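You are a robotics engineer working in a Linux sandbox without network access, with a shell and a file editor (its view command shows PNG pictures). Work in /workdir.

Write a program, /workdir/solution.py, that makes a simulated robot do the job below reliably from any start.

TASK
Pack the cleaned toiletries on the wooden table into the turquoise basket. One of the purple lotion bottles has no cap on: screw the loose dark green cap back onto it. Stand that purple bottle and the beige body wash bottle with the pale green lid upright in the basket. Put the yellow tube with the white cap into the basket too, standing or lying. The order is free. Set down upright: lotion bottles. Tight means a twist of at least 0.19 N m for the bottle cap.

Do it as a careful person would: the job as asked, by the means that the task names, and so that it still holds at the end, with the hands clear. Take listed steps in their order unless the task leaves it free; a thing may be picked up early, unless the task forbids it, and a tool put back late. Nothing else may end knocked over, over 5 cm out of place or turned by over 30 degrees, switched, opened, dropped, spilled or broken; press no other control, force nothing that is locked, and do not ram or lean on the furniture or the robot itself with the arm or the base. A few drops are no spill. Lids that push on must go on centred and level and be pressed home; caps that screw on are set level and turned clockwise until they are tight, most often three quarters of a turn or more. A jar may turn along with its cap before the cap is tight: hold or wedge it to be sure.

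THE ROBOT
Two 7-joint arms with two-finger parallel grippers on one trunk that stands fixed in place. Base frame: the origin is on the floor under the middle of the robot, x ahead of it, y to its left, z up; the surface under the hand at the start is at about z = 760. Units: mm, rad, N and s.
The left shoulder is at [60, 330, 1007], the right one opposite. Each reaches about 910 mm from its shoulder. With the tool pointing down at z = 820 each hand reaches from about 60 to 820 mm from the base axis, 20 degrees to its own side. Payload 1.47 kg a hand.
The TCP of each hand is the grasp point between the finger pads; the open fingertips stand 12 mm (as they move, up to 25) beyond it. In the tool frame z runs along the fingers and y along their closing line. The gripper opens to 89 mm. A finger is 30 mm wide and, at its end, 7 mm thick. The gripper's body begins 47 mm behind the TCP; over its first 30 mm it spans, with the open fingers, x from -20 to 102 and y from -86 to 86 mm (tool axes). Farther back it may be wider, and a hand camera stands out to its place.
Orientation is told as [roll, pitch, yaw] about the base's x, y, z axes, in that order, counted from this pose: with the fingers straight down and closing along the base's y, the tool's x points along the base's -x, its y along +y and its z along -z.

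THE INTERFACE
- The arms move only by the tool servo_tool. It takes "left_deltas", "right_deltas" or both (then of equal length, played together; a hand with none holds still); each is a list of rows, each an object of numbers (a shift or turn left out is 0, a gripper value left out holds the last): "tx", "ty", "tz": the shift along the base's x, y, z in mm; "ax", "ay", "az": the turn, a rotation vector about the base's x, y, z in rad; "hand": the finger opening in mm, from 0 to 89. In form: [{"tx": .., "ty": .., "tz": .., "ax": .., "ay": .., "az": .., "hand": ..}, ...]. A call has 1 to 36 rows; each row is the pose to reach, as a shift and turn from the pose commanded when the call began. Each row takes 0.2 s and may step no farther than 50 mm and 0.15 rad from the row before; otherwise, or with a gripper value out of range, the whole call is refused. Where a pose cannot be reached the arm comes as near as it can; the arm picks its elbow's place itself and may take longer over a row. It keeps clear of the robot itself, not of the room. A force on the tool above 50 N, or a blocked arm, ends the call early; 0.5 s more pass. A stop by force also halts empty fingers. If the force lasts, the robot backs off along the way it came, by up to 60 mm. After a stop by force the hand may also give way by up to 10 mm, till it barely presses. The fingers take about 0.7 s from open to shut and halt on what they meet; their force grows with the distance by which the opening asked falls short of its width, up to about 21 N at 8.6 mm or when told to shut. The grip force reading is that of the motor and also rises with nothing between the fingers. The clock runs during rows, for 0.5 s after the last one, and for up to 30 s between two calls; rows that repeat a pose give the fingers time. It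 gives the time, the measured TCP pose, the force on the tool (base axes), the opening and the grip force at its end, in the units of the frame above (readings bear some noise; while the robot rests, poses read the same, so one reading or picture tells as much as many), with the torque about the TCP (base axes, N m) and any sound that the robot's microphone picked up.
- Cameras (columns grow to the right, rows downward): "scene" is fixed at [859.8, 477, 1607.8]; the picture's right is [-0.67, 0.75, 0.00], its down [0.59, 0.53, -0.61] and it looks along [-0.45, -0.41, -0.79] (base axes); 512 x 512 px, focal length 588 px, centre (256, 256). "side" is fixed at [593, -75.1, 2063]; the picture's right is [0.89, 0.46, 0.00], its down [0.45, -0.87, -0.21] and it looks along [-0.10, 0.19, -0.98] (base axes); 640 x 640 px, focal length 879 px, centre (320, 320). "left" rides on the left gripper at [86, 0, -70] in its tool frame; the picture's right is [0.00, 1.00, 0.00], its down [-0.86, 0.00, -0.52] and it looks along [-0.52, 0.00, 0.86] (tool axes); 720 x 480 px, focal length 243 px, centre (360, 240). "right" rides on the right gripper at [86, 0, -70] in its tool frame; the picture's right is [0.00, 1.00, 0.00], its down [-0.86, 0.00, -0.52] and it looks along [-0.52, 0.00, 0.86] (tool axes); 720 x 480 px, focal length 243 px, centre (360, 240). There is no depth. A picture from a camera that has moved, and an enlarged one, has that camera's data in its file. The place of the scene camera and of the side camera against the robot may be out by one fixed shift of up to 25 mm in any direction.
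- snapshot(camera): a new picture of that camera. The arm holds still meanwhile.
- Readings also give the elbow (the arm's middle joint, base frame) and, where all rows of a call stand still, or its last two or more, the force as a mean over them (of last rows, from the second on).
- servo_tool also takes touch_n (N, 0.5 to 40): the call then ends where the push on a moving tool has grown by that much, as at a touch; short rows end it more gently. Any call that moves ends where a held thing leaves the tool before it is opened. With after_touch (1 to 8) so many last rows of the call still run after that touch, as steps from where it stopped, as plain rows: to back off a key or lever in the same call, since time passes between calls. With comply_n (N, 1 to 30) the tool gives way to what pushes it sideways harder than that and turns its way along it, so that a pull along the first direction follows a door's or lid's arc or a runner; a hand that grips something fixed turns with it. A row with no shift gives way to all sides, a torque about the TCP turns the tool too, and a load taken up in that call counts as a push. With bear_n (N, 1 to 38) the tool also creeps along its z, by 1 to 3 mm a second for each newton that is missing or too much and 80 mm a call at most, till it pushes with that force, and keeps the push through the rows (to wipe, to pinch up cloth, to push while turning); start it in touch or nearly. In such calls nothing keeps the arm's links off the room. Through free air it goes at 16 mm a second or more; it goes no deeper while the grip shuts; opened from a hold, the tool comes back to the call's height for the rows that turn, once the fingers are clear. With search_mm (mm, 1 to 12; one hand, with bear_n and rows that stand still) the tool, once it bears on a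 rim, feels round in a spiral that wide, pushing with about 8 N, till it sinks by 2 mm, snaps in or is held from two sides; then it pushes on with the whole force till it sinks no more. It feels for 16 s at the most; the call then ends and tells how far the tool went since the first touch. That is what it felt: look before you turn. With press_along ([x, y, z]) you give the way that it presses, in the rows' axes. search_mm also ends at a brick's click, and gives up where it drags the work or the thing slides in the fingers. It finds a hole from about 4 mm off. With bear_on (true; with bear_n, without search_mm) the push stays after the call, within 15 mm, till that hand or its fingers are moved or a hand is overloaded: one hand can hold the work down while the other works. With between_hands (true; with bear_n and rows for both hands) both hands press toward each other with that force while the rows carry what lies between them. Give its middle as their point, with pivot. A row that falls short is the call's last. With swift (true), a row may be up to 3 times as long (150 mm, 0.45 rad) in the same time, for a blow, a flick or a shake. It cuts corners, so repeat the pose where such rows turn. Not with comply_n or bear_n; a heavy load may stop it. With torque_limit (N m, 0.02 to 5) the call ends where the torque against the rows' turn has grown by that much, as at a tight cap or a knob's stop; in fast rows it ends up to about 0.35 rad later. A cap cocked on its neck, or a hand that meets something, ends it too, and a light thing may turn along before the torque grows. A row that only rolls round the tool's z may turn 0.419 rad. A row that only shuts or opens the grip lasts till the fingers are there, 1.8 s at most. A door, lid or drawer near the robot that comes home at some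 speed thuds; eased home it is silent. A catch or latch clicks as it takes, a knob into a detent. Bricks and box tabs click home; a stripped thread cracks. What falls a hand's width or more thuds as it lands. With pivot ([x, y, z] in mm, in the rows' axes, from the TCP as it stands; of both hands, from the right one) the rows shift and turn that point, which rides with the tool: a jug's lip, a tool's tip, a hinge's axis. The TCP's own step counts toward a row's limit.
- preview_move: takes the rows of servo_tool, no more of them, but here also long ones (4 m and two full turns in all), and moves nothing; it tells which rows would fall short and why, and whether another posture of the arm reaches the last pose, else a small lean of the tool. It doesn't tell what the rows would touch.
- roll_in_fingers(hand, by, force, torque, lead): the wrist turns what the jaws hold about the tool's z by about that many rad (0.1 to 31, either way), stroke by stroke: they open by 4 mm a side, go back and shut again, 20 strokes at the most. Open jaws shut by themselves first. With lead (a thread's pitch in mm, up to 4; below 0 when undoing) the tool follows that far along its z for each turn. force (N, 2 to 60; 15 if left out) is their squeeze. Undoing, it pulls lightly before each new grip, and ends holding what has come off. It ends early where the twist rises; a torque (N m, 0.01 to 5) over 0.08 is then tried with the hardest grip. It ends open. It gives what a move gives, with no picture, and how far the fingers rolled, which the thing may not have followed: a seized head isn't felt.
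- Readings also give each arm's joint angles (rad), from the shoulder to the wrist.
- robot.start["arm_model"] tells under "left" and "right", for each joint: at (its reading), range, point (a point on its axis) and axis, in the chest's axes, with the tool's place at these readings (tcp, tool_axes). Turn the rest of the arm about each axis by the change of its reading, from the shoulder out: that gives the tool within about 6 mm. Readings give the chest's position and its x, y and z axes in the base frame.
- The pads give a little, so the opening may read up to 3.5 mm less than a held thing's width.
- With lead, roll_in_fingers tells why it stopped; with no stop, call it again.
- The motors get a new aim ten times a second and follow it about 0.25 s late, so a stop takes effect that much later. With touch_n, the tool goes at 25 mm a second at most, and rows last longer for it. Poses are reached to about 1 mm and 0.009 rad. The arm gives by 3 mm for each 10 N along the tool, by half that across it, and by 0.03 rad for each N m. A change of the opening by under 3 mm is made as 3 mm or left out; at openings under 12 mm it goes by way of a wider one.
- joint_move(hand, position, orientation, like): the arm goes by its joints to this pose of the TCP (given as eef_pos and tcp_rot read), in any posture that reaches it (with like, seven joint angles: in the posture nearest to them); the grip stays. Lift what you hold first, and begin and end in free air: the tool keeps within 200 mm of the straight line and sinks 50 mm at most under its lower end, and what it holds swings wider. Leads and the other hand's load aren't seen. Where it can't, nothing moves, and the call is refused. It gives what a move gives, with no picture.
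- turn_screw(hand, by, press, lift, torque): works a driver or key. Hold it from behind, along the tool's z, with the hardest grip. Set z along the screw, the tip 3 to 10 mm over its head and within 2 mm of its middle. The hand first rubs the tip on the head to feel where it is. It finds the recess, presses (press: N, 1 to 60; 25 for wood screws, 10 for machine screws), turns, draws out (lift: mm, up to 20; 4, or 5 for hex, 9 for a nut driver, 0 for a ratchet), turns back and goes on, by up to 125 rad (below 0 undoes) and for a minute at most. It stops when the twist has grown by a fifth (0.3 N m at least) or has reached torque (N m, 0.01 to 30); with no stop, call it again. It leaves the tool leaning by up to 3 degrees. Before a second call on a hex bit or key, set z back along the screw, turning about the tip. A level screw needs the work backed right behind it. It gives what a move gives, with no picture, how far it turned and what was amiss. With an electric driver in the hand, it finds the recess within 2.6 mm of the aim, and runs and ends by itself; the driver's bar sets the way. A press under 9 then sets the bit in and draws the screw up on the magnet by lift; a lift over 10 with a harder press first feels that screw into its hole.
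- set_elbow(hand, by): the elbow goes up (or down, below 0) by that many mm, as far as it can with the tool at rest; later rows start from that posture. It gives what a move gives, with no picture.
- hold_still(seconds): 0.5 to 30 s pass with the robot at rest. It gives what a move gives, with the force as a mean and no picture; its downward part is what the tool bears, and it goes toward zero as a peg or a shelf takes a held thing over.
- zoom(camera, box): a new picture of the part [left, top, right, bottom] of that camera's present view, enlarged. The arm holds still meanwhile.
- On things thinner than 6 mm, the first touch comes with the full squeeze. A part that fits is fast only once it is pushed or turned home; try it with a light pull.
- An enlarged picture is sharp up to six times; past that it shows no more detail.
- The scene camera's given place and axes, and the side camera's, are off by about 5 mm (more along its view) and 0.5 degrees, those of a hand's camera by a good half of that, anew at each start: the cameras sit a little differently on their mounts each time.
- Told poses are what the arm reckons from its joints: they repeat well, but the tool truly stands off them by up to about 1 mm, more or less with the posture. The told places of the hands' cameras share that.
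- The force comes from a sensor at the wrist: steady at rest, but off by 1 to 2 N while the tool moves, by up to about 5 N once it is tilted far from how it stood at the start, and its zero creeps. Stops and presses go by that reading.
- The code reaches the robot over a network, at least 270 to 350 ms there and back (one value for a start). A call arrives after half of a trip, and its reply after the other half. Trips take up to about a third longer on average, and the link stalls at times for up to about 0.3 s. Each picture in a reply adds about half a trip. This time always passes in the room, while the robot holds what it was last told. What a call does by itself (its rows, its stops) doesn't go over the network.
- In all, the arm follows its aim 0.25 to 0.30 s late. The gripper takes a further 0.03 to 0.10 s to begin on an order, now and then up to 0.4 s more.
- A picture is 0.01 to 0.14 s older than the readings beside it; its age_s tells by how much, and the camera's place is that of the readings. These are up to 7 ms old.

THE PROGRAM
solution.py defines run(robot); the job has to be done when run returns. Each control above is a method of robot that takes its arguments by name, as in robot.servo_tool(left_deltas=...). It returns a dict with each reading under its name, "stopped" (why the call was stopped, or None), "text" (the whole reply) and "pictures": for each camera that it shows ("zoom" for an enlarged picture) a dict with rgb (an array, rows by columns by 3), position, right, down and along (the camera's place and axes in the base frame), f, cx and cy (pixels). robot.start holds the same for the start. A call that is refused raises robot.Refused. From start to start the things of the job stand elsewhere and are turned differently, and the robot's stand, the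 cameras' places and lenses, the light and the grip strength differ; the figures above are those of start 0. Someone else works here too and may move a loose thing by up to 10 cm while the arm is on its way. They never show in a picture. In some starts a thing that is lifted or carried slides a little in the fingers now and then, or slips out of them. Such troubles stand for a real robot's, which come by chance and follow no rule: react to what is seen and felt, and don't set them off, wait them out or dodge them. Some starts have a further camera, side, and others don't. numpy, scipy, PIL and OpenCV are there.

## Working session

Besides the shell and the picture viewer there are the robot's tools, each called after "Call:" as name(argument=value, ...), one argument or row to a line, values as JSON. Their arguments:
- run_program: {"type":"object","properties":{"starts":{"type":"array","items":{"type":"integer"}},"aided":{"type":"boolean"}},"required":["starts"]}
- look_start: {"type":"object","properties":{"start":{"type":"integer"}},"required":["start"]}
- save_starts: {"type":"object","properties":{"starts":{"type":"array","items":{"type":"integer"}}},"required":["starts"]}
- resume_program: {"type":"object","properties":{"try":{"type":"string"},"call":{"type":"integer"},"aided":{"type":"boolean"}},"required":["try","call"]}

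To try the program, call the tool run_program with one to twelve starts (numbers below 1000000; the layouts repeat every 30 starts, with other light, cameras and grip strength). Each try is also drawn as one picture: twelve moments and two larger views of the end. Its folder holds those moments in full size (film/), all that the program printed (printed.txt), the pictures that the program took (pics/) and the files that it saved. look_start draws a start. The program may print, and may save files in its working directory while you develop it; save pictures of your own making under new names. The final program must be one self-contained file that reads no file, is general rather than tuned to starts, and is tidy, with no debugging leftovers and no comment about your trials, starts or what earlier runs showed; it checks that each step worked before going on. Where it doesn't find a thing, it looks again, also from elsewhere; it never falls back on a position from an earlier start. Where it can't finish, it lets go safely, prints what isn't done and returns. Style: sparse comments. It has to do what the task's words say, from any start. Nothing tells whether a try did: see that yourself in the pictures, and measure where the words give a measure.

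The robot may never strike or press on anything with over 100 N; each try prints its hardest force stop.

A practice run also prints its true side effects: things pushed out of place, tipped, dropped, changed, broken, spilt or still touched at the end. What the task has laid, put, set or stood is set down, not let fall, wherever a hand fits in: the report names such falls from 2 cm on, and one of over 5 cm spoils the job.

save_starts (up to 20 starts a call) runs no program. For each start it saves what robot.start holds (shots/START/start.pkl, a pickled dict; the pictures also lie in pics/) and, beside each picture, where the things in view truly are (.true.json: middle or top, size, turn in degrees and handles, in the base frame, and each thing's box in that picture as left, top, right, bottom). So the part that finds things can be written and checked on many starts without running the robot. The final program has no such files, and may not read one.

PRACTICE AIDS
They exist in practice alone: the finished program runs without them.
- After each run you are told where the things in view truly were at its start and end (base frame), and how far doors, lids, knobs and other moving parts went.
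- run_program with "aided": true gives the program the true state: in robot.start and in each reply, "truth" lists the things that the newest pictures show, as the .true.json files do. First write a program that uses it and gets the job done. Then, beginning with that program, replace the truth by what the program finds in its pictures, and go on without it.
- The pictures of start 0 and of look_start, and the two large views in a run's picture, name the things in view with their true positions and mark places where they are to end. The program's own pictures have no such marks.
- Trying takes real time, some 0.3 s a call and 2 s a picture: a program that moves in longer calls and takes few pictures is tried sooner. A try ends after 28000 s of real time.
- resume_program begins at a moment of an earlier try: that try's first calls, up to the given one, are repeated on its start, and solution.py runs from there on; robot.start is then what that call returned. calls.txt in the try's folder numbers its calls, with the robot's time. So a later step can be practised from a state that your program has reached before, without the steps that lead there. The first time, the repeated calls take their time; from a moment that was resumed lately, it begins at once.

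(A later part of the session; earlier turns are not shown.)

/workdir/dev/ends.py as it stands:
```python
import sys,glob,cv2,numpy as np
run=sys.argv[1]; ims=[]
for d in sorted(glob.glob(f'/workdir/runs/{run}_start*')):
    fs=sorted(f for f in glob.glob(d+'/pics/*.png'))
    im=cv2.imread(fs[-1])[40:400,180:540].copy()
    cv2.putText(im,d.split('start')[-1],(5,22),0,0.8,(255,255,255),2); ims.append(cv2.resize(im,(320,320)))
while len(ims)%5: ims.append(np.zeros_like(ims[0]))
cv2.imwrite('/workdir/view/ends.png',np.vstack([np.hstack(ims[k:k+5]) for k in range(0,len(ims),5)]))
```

Call:
run_program(
  starts=[7021,7052,7085,7116,7147,7179,7210,7242,7273,7319],
)

```text
start 7021: the program ran to its end; ended at 415 s after 208 calls; force stops 0; side effects: none; picture: runs/047_start7021/film.png
truly, at the start (base frame, mm): slim lotion bottle middle [619.0, -48.0, 840.0], turned -3.0 degrees; basket top [659.0, 327.0, 764.0], turned -137.0 degrees; body wash bottle middle [422.0, -117.0, 821.0], turned 86.0 degrees; sun lotion tube middle [815.0, -231.0, 774.0], turned 29.0 degrees; plastic basket middle [659.0, 327.0, 800.0], turned -137.0 degrees; body wash bottle lid middle [422.0, -117.0, 889.0], turned to -0.0 degrees (shut 0.0, open 150.0); bottle cap middle [490.0, -100.0, 775.0], turned -90.0 degrees; wipes pack flap middle [527.0, -353.0, 797.0], turned to -0.0 degrees (shut 0.0, open 176.0); wet wipe middle [528.0, -358.0, 783.0], its own corners [[608.0, -292.0, 783.0], [430.0, -322.0, 783.0], [437.0, -359.0, 784.0], [614.0, -329.0, 784.0]], 66% lying open; wipes pack middle [527.0, -354.0, 778.0], turned -170.0 degrees
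truly, at the end (base frame, mm): slim lotion bottle middle [633.0, 264.0, 843.0], turned -157.0 degrees; basket top [659.0, 327.0, 764.0], turned -137.0 degrees; body wash bottle middle [681.0, 386.0, 824.0], turned -156.0 degrees; sun lotion tube middle [657.0, 323.0, 777.0], turned 104.0 degrees; plastic basket middle [659.0, 327.0, 800.0], turned -137.0 degrees; wipes pack flap middle [527.0, -353.0, 797.0], turned to -0.0 degrees (shut 0.0, open 176.0); bottle cap middle [633.0, 264.0, 923.0], turned 173.0 degrees; wet wipe middle [528.0, -358.0, 783.0], its own corners [[608.0, -292.0, 783.0], [430.0, -322.0, 783.0], [437.0, -359.0, 784.0], [614.0, -329.0, 784.0]], 66% lying open; wipes pack middle [527.0, -354.0, 778.0], turned -170.0 degrees; body wash bottle lid middle [681.0, 386.0, 892.0], turned to -0.0 degrees (shut 0.0, open 150.0)
truly, parts that move: body wash bottle lid turns from 0 (shut) to 150 (open) degrees: -0 at the start, -0 to -0 on the way, -0 at the end; wipes pack flap turns from 0 (shut) to 176 (open) degrees: -0 at the start, -0 to -0 on the way, -0 at the end; shampoo bottle lid turns from 0 (shut) to 150 (open) degrees: -0 at the start, -0 to -0 on the way, -0 at the end; soap pump slides from 0 (shut) to 13 (open) mm: -0 at the start, -0 to -0 on the way, -0 at the end
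All is packed, and the cap is tight.

start 7052: the program ran to its end; ended at 405 s after 192 calls; force stops 0; side effects: none; picture: runs/047_start7052/film.png
truly, at the start (base frame, mm): slim lotion bottle middle [738.0, -123.0, 840.0], turned 176.0 degrees; basket top [811.0, 278.0, 764.0], turned 110.0 degrees; body wash bottle middle [443.0, 170.0, 821.0], turned -53.0 degrees; sun lotion tube middle [750.0, -287.0, 774.0], turned -22.0 degrees; plastic basket middle [811.0, 278.0, 800.0], turned 110.0 degrees; body wash bottle lid middle [443.0, 170.0, 889.0], turned to -0.0 degrees (shut 0.0, open 150.0); bottle cap middle [540.0, -150.0, 775.0], turned -90.0 degrees; wipes pack flap middle [577.0, -403.0, 797.0], turned to -0.0 degrees (shut 0.0, open 176.0); wet wipe middle [578.0, -408.0, 783.0], its own corners [[658.0, -342.0, 783.0], [480.0, -372.0, 783.0], [487.0, -409.0, 784.0], [664.0, -379.0, 784.0]], 66% lying open; wipes pack middle [577.0, -404.0, 778.0], turned -170.0 degrees; tube cap middle [726.0, -344.0, 780.0], turned -22.0 degrees
truly, at the end (base frame, mm): slim lotion bottle middle [816.0, 215.0, 843.0], turned -26.0 degrees; basket top [811.0, 278.0, 764.0], turned 110.0 degrees; body wash bottle middle [804.0, 344.0, 824.0], turned -7.0 degrees; sun lotion tube middle [805.0, 281.0, 777.0], turned 66.0 degrees; plastic basket middle [811.0, 278.0, 800.0], turned 110.0 degrees; wipes pack flap middle [577.0, -403.0, 797.0], turned to -0.0 degrees (shut 0.0, open 176.0); wet wipe middle [578.0, -408.0, 783.0], its own corners [[658.0, -342.0, 783.0], [480.0, -372.0, 783.0], [487.0, -409.0, 784.0], [664.0, -379.0, 784.0]], 66% lying open; wipes pack middle [577.0, -404.0, 778.0], turned -170.0 degrees
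truly, parts that move: body wash bottle lid turns from 0 (shut) to 150 (open) degrees: -0 at the start, -0 to -0 on the way, -0 at the end; wipes pack flap turns from 0 (shut) to 176 (open) degrees: -0 at the start, -0 to -0 on the way, -0 at the end; shampoo bottle lid turns from 0 (shut) to 150 (open) degrees: -0 at the start, -0 to -0 on the way, -0 at the end; soap pump slides from 0 (shut) to 13 (open) mm: -0 at the start, -0 to -0 on the way, -0 at the end
All is packed, and the cap is tight.

start 7085: the program ran to its end; ended at 344 s after 169 calls; force stops 0; side effects: none; picture: runs/047_start7085/film.png
truly, at the start (base frame, mm): slim lotion bottle middle [588.0, 34.0, 840.0], turned 173.0 degrees; basket top [665.0, 224.0, 764.0], turned -145.0 degrees; body wash bottle middle [585.0, -179.0, 821.0], turned 155.0 degrees; sun lotion tube middle [795.0, -216.0, 774.0], turned 143.0 degrees; plastic basket middle [665.0, 224.0, 800.0], turned -145.0 degrees; body wash bottle lid middle [585.0, -179.0, 889.0], turned to -0.0 degrees (shut 0.0, open 150.0); bottle cap middle [490.0, -200.0, 775.0], turned -90.0 degrees
truly, at the end (base frame, mm): slim lotion bottle middle [697.0, 208.0, 843.0], turned -130.0 degrees; basket top [665.0, 224.0, 764.0], turned -145.0 degrees; body wash bottle middle [719.0, 278.0, 824.0], turned 128.0 degrees; sun lotion tube middle [634.0, 207.0, 777.0], turned 156.0 degrees; plastic basket middle [665.0, 224.0, 800.0], turned -145.0 degrees; wipes pack flap middle [527.0, -453.0, 797.0], turned to -0.0 degrees (shut 0.0, open 176.0); wet wipe middle [528.0, -458.0, 783.0], its own corners [[608.0, -392.0, 783.0], [430.0, -422.0, 783.0], [437.0, -459.0, 784.0], [614.0, -429.0, 784.0]],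 66% lying open; wipes pack middle [527.0, -454.0, 778.0], turned -170.0 degrees
truly, parts that move: body wash bottle lid turns from 0 (shut) to 150 (open) degrees: -0 at the start, -0 to -0 on the way, -0 at the end; wipes pack flap turns from 0 (shut) to 176 (open) degrees: -0 at the start, -0 to -0 on the way, -0 at the end; shampoo bottle lid turns from 0 (shut) to 150 (open) degrees: -0 at the start, -0 to -0 on the way, -0 at the end; soap pump slides from 0 (shut) to 13 (open) mm: -0 at the start, -0 to -0 on the way, -0 at the end
All is packed, and the cap is tight.

start 7116: the program ran to its end; ended at 557 s after 266 calls; force stops 0; side effects: none; picture: runs/047_start7116/film.png
truly, at the start (base frame, mm): slim lotion bottle middle [571.0, -206.0, 840.0], turned -29.0 degrees; basket top [769.0, 337.0, 764.0], turned 138.0 degrees; body wash bottle middle [332.0, 246.0, 821.0], turned 4.0 degrees; sun lotion tube middle [893.0, -184.0, 774.0], turned 109.0 degrees; plastic basket middle [769.0, 337.0, 800.0], turned 138.0 degrees; body wash bottle lid middle [332.0, 246.0, 889.0], turned to -0.0 degrees (shut 0.0, open 150.0); wipes pack flap middle [527.0, -353.0, 797.0], turned to -0.0 degrees (shut 0.0, open 176.0); wet wipe middle [528.0, -358.0, 783.0], its own corners [[608.0, -292.0, 783.0], [430.0, -322.0, 783.0], [437.0, -359.0, 784.0], [614.0, -329.0, 784.0]], 66% lying open; bottle cap middle [490.0, -100.0, 775.0], turned -90.0 degrees; wipes pack middle [527.0, -354.0, 778.0], turned -170.0 degrees
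truly, at the end (base frame, mm): slim lotion bottle middle [740.0, 401.0, 843.0], turned 124.0 degrees; basket top [770.0, 337.0, 764.0], turned 138.0 degrees; body wash bottle middle [796.0, 270.0, 824.0], turned -22.0 degrees; sun lotion tube middle [772.0, 337.0, 777.0], turned 80.0 degrees; plastic basket middle [770.0, 337.0, 800.0], turned 138.0 degrees; wipes pack flap middle [527.0, -353.0, 797.0], turned to -0.0 degrees (shut 0.0, open 176.0); wet wipe middle [528.0, -358.0, 783.0], its own corners [[608.0, -292.0, 783.0], [430.0, -322.0, 783.0], [437.0, -359.0, 784.0], [614.0, -329.0, 784.0]], 66% lying open; wipes pack middle [527.0, -354.0, 778.0], turned -170.0 degrees
truly, parts that move: body wash bottle lid turns from 0 (shut) to 150 (open) degrees: -0 at the start, -0 to -0 on the way, -0 at the end; wipes pack flap turns from 0 (shut) to 176 (open) degrees: -0 at the start, -0 to -0 on the way, -0 at the end; shampoo bottle lid turns from 0 (shut) to 150 (open) degrees: -0 at the start, -0 to -0 on the way, -0 at the end; soap pump slides from 0 (shut) to 13 (open) mm: -0 at the start, -0 to -0 on the way, -0 at the end
Looking again: the tube slipped out of the fingers
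Looking again: the tube slipped out of the fingers
All is packed, and the cap is tight.

start 7147: the program ran to its end; ended at 713 s after 365 calls; force stops 0; side effects: none; picture: runs/047_start7147/film.png
truly, at the start (base frame, mm): slim lotion bottle middle [680.0, 136.0, 840.0], turned 164.0 degrees; basket top [807.0, 378.0, 764.0], turned 94.0 degrees; body wash bottle middle [384.0, -56.0, 821.0], turned -175.0 degrees; sun lotion tube middle [746.0, -189.0, 774.0], turned 8.0 degrees; plastic basket middle [807.0, 378.0, 800.0], turned 94.0 degrees; body wash bottle lid middle [384.0, -56.0, 889.0], turned to -0.0 degrees (shut 0.0, open 150.0); bottle cap middle [540.0, -100.0, 775.0], turned -90.0 degrees; wipes pack flap middle [577.0, -353.0, 797.0], turned to -0.0 degrees (shut 0.0, open 176.0); wet wipe middle [578.0, -358.0, 783.0], its own corners [[658.0, -292.0, 783.0], [480.0, -322.0, 783.0], [487.0, -359.0, 784.0], [664.0, -329.0, 784.0]], 66% lying open; wipes pack middle [577.0, -353.0, 778.0], turned -170.0 degrees; tube cap middle [753.0, -251.0, 780.0], turned 8.0 degrees
truly, at the end (base frame, mm): slim lotion bottle middle [835.0, 441.0, 843.0], turned -81.0 degrees; basket top [807.0, 378.0, 764.0], turned 94.0 degrees; body wash bottle middle [788.0, 316.0, 824.0], turned 140.0 degrees; sun lotion tube middle [802.0, 379.0, 777.0], turned 50.0 degrees; plastic basket middle [807.0, 378.0, 800.0], turned 94.0 degrees; wipes pack flap middle [577.0, -353.0, 797.0], turned to -0.0 degrees (shut 0.0, open 176.0); wet wipe middle [578.0, -358.0, 783.0], its own corners [[658.0, -292.0, 783.0], [480.0, -322.0, 783.0], [487.0, -359.0, 784.0], [664.0, -329.0, 784.0]], 66% lying open; wipes pack middle [577.0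, -353.0, 778.0], turned -170.0 degrees
truly, parts that move: body wash bottle lid turns from 0 (shut) to 150 (open) degrees: -0 at the start, -0 to -0 on the way, -0 at the end; wipes pack flap turns from 0 (shut) to 176 (open) degrees: -0 at the start, -0 to -0 on the way, -0 at the end; shampoo bottle lid turns from 0 (shut) to 150 (open) degrees: -0 at the start, -0 to -0 on the way, -0 at the end; soap pump slides from 0 (shut) to 13 (open) mm: -0 at the start, -0 to -0 on the way, -0 at the end; spray bottle trigger turns from 0 (shut) to 20 (open) degrees: -0 at the start, -0 to -0 on the way, -0 at the end
Looking again: the cap slipped out of the fingers
All is packed, and the cap is tight.

start 7179: the program ran to its end; ended at 481 s after 238 calls; force stops 0; side effects: none; picture: runs/047_start7179/film.png
truly, at the start (base frame, mm): slim lotion bottle middle [722.0, -231.0, 840.0], turned 174.0 degrees; basket top [692.0, 266.0, 764.0], turned -67.0 degrees; body wash bottle middle [514.0, -66.0, 821.0], turned 163.0 degrees; sun lotion tube middle [914.0, -165.0, 774.0], turned 144.0 degrees; plastic basket middle [692.0, 266.0, 800.0], turned -67.0 degrees; body wash bottle lid middle [514.0, -66.0, 889.0], turned to -0.0 degrees (shut 0.0, open 150.0); bottle cap middle [590.0, -150.0, 775.0], turned -90.0 degrees
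truly, at the end (base frame, mm): slim lotion bottle middle [696.0, 193.0, 843.0], turned -175.0 degrees; basket top [692.0, 266.0, 764.0], turned -67.0 degrees; body wash bottle middle [696.0, 336.0, 824.0], turned 146.0 degrees; sun lotion tube middle [702.0, 264.0, 777.0], turned -126.0 degrees; plastic basket middle [692.0, 266.0, 800.0], turned -67.0 degrees; body wash bottle lid middle [696.0, 336.0, 892.0], turned to -0.0 degrees (shut 0.0, open 150.0); wipes pack flap middle [627.0, -403.0, 797.0], turned to -0.0 degrees (shut 0.0, open 176.0)
truly, parts that move: body wash bottle lid turns from 0 (shut) to 150 (open) degrees: -0 at the start, -0 to -0 on the way, -0 at the end; wipes pack flap turns from 0 (shut) to 176 (open) degrees: -0 at the start, -0 to -0 on the way, -0 at the end; shampoo bottle lid turns from 0 (shut) to 150 (open) degrees: -0 at the start, -0 to -0 on the way, -0 at the end
Looking again: the wash slipped out of the fingers
All is packed, and the cap is tight.

start 7210: the program ran to its end; ended at 349 s after 164 calls; force stops 0; side effects: none; picture: runs/047_start7210/film.png
truly, at the start (base frame, mm): slim lotion bottle middle [621.0, 0.0, 840.0], turned -153.0 degrees; basket top [665.0, 310.0, 764.0], turned 43.0 degrees; body wash bottle middle [668.0, -129.0, 821.0], turned -16.0 degrees; sun lotion tube middle [789.0, 62.0, 774.0], turned -110.0 degrees; plastic basket middle [665.0, 310.0, 800.0], turned 43.0 degrees; body wash bottle lid middle [668.0, -129.0, 889.0], turned to -0.0 degrees (shut 0.0, open 150.0); bottle cap middle [540.0, -150.0, 775.0], turned -90.0 degrees
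truly, at the end (base frame, mm): slim lotion bottle middle [688.0, 371.0, 843.0], turned 25.0 degrees; basket top [665.0, 310.0, 764.0], turned 43.0 degrees; body wash bottle middle [640.0, 247.0, 824.0], turned 31.0 degrees; sun lotion tube middle [693.0, 316.0, 777.0], turned -76.0 degrees; plastic basket middle [665.0, 310.0, 800.0], turned 43.0 degrees; bottle cap middle [688.0, 371.0, 923.0], turned 3.0 degrees; wipes pack flap middle [577.0, -403.0, 797.0], turned to -0.0 degrees (shut 0.0, open 176.0); body wash bottle lid middle [640.0, 247.0, 892.0], turned to -0.0 degrees (shut 0.0, open 150.0); wet wipe middle [578.0, -408.0, 783.0], its own corners [[658.0, -342.0, 783.0], [480.0, -372.0, 783.0], [487.0, -409.0, 784.0], [664.0, -379.0, 784.0]], 66% lying open; wipes pack middle [577.0, -404.0, 778.0], turned -170.0 degrees
truly, parts that move: body wash bottle lid turns from 0 (shut) to 150 (open) degrees: -0 at the start, -0 to -0 on the way, -0 at the end; wipes pack flap turns from 0 (shut) to 176 (open) degrees: -0 at the start, -0 to -0 on the way, -0 at the end; shampoo bottle lid turns from 0 (shut) to 150 (open) degrees: -0 at the start, -0 to -0 on the way, -0 at the end; soap pump slides from 0 (shut) to 13 (open) mm: -0 at the start, -0 to -0 on the way, -0 at the end
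All is packed, and the cap is tight.

start 7242: the program ran to its end; ended at 421 s after 211 calls; force stops 0; side effects: none; picture: runs/047_start7242/film.png
truly, at the start (base frame, mm): slim lotion bottle middle [724.0, -116.0, 840.0], turned -123.0 degrees; basket top [727.0, 190.0, 764.0], turned -155.0 degrees; body wash bottle middle [468.0, -97.0, 821.0], turned -17.0 degrees; sun lotion tube middle [873.0, -136.0, 774.0], turned 99.0 degrees; plastic basket middle [727.0, 190.0, 800.0], turned -155.0 degrees; body wash bottle lid middle [468.0, -97.0, 889.0], turned to -0.0 degrees (shut 0.0, open 150.0); bottle cap middle [590.0, -200.0, 775.0], turned -90.0 degrees; wipes pack flap middle [627.0, -453.0, 797.0], turned to -0.0 degrees (shut 0.0, open 176.0); wet wipe middle [628.0, -458.0, 783.0], its own corners [[708.0, -392.0, 783.0], [530.0, -422.0, 783.0], [537.0, -459.0, 784.0], [714.0, -429.0, 784.0]], 66% lying open; wipes pack middle [627.0, -454.0, 778.0], turned -170.0 degrees
truly, at the end (base frame, mm): slim lotion bottle middle [837.0, 172.0, 843.0], turned 20.0 degrees; basket top [794.0, 123.0, 764.0], turned -156.0 degrees; body wash bottle middle [746.0, 65.0, 824.0], turned 30.0 degrees; sun lotion tube middle [782.0, 126.0, 777.0], turned 70.0 degrees; plastic basket middle [794.0, 123.0, 800.0], turned -156.0 degrees; wipes pack flap middle [627.0, -453.0, 797.0], turned to -0.0 degrees (shut 0.0, open 176.0)
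truly, parts that move: body wash bottle lid turns from 0 (shut) to 150 (open) degrees: -0 at the start, -0 to -0 on the way, -0 at the end; wipes pack flap turns from 0 (shut) to 176 (open) degrees: -0 at the start, -0 to -0 on the way, -0 at the end; shampoo bottle lid turns from 0 (shut) to 150 (open) degrees: -0 at the start, -0 to -0 on the way, -0 at the end
All is packed, and the cap is tight.

start 7273: the program ran to its end; ended at 459 s after 219 calls; force stops 0; side effects: none; picture: runs/047_start7273/film.png
truly, at the start (base frame, mm): slim lotion bottle middle [857.0, -168.0, 840.0], turned 65.0 degrees; basket top [746.0, 186.0, 764.0], turned -152.0 degrees; body wash bottle middle [502.0, -107.0, 821.0], turned 66.0 degrees; sun lotion tube middle [807.0, -156.0, 774.0], turned 146.0 degrees; plastic basket middle [746.0, 186.0, 800.0], turned -152.0 degrees; body wash bottle lid middle [502.0, -107.0, 889.0], turned to -0.0 degrees (shut 0.0, open 150.0); bottle cap middle [590.0, -150.0, 775.0], turned -90.0 degrees; wipes pack flap middle [627.0, -403.0, 797.0], turned to -0.0 degrees (shut 0.0, open 176.0); wet wipe middle [628.0, -408.0, 783.0], its own corners [[708.0, -342.0, 783.0], [530.0, -372.0, 783.0], [537.0, -409.0, 784.0], [714.0, -379.0, 784.0]], 66% lying open; wipes pack middle [627.0, -404.0, 778.0], turned -170.0 degrees
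truly, at the end (base frame, mm): slim lotion bottle middle [804.0, 230.0, 843.0], turned 113.0 degrees; basket top [746.0, 186.0, 764.0], turned -152.0 degrees; body wash bottle middle [762.0, 153.0, 824.0], turned 23.0 degrees; sun lotion tube middle [711.0, 178.0, 777.0], turned 131.0 degrees; plastic basket middle [746.0, 186.0, 800.0], turned -152.0 degrees; wipes pack flap middle [627.0, -403.0, 797.0], turned to -0.0 degrees (shut 0.0, open 176.0)
truly, parts that move: body wash bottle lid turns from 0 (shut) to 150 (open) degrees: -0 at the start, -0 to -0 on the way, -0 at the end; wipes pack flap turns from 0 (shut) to 176 (open) degrees: -0 at the start, -0 to -0 on the way, -0 at the end; shampoo bottle lid turns from 0 (shut) to 150 (open) degrees: -0 at the start, -0 to -0 on the way, -0 at the end
Looking again: the wash slid in the fingers
All is packed, and the cap is tight.

start 7319: the program ran to its end; ended at 434 s after 218 calls; force stops 0; side effects: none; picture: runs/047_start7319/film.png
truly, at the start (base frame, mm): slim lotion bottle middle [722.0, -22.0, 840.0], turned 3.0 degrees; basket top [698.0, 217.0, 764.0], turned 62.0 degrees; body wash bottle middle [424.0, -62.0, 821.0], turned 116.0 degrees; sun lotion tube middle [913.0, -146.0, 774.0], turned 52.0 degrees; plastic basket middle [698.0, 217.0, 800.0], turned 62.0 degrees; body wash bottle lid middle [424.0, -62.0, 889.0], turned to -0.0 degrees (shut 0.0, open 150.0); bottle cap middle [540.0, -200.0, 775.0], turned -90.0 degrees
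truly, at the end (base frame, mm): slim lotion bottle middle [696.0, 149.0, 843.0], turned -137.0 degrees; basket top [698.0, 217.0, 764.0], turned 62.0 degrees; body wash bottle middle [701.0, 282.0, 824.0], turned -146.0 degrees; sun lotion tube middle [697.0, 217.0, 777.0], turned 123.0 degrees; plastic basket middle [698.0, 217.0, 800.0], turned 62.0 degrees; wipes pack flap middle [577.0, -453.0, 797.0], turned to -0.0 degrees (shut 0.0, open 176.0); wet wipe middle [578.0, -458.0, 783.0], its own corners [[658.0, -392.0, 783.0], [480.0, -422.0, 783.0], [487.0, -459.0, 784.0], [664.0, -429.0, 784.0]], 66% lying open; wipes pack middle [577.0, -454.0, 778.0], turned -170.0 degrees
truly, parts that move: body wash bottle lid turns from 0 (shut) to 150 (open) degrees: -0 at the start, -0 to -0 on the way, -0 at the end; wipes pack flap turns from 0 (shut) to 176 (open) degrees: -0 at the start, -0 to -0 on the way, -0 at the end; shampoo bottle lid turns from 0 (shut) to 150 (open) degrees: -0 at the start, -0 to -0 on the way, -0 at the end
All is packed, and the cap is tight.
```

```bash
cd /workdir/dev && python ends.py 047
```

```text
(no output)
```

View /workdir/view/ends.png

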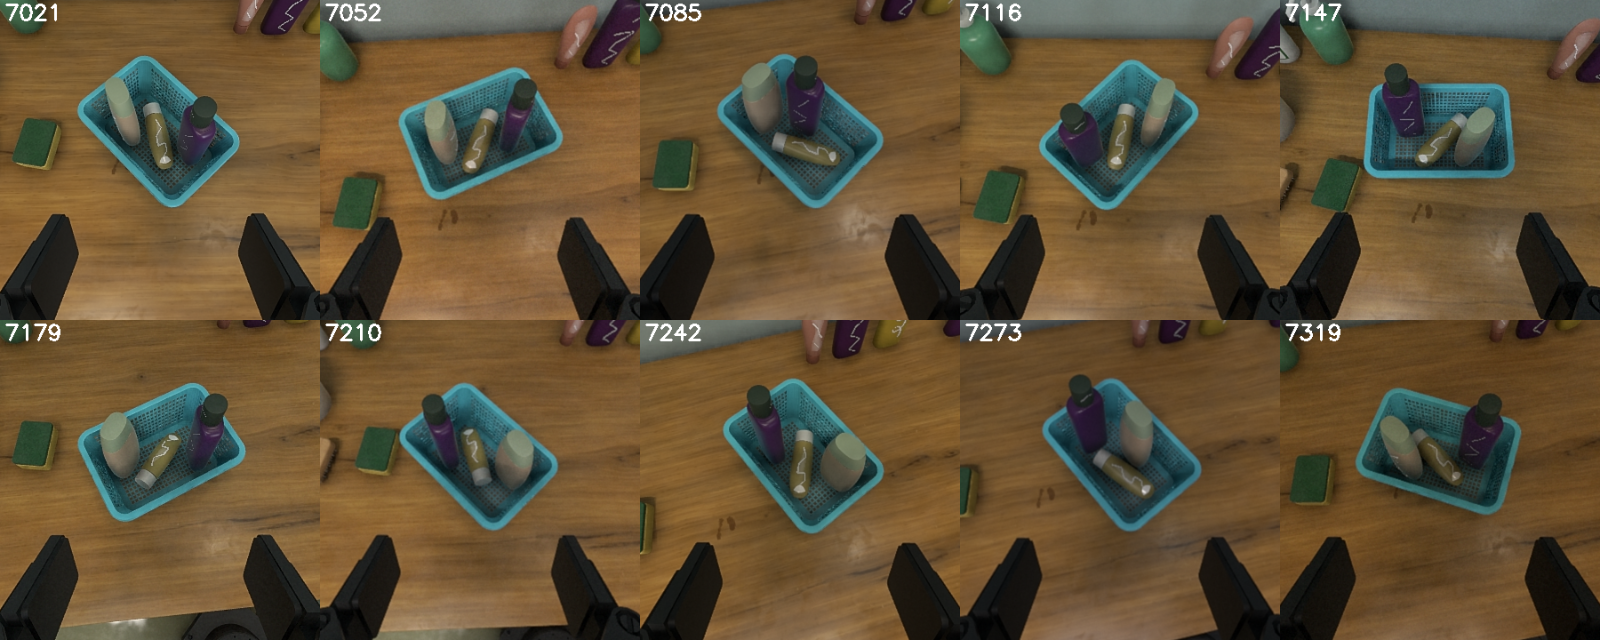

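View /workdir/runs/047_start7242/film.png

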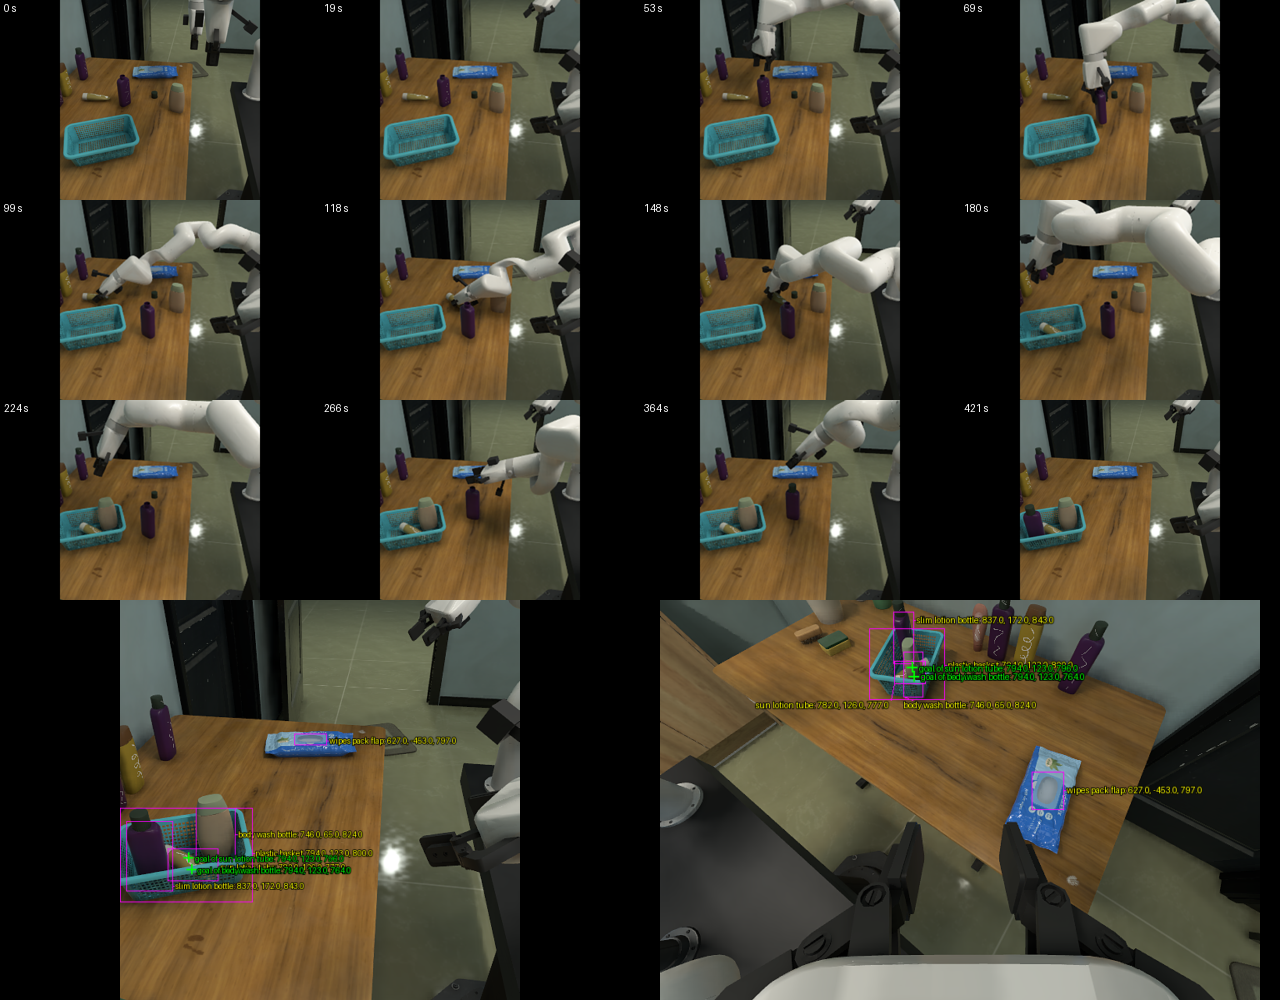

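```bash
cd /workdir && cmp solution.py dev/version_E.py && echo same && python3 -c "import ast;ast.parse(open('solution.py').read());print('parses')" && wc -l solution.py && grep -nE "open\(|pickle|truth|imwrite|\.save\(" solution.py || true
```

```text
same
parses
1873 solution.py
```

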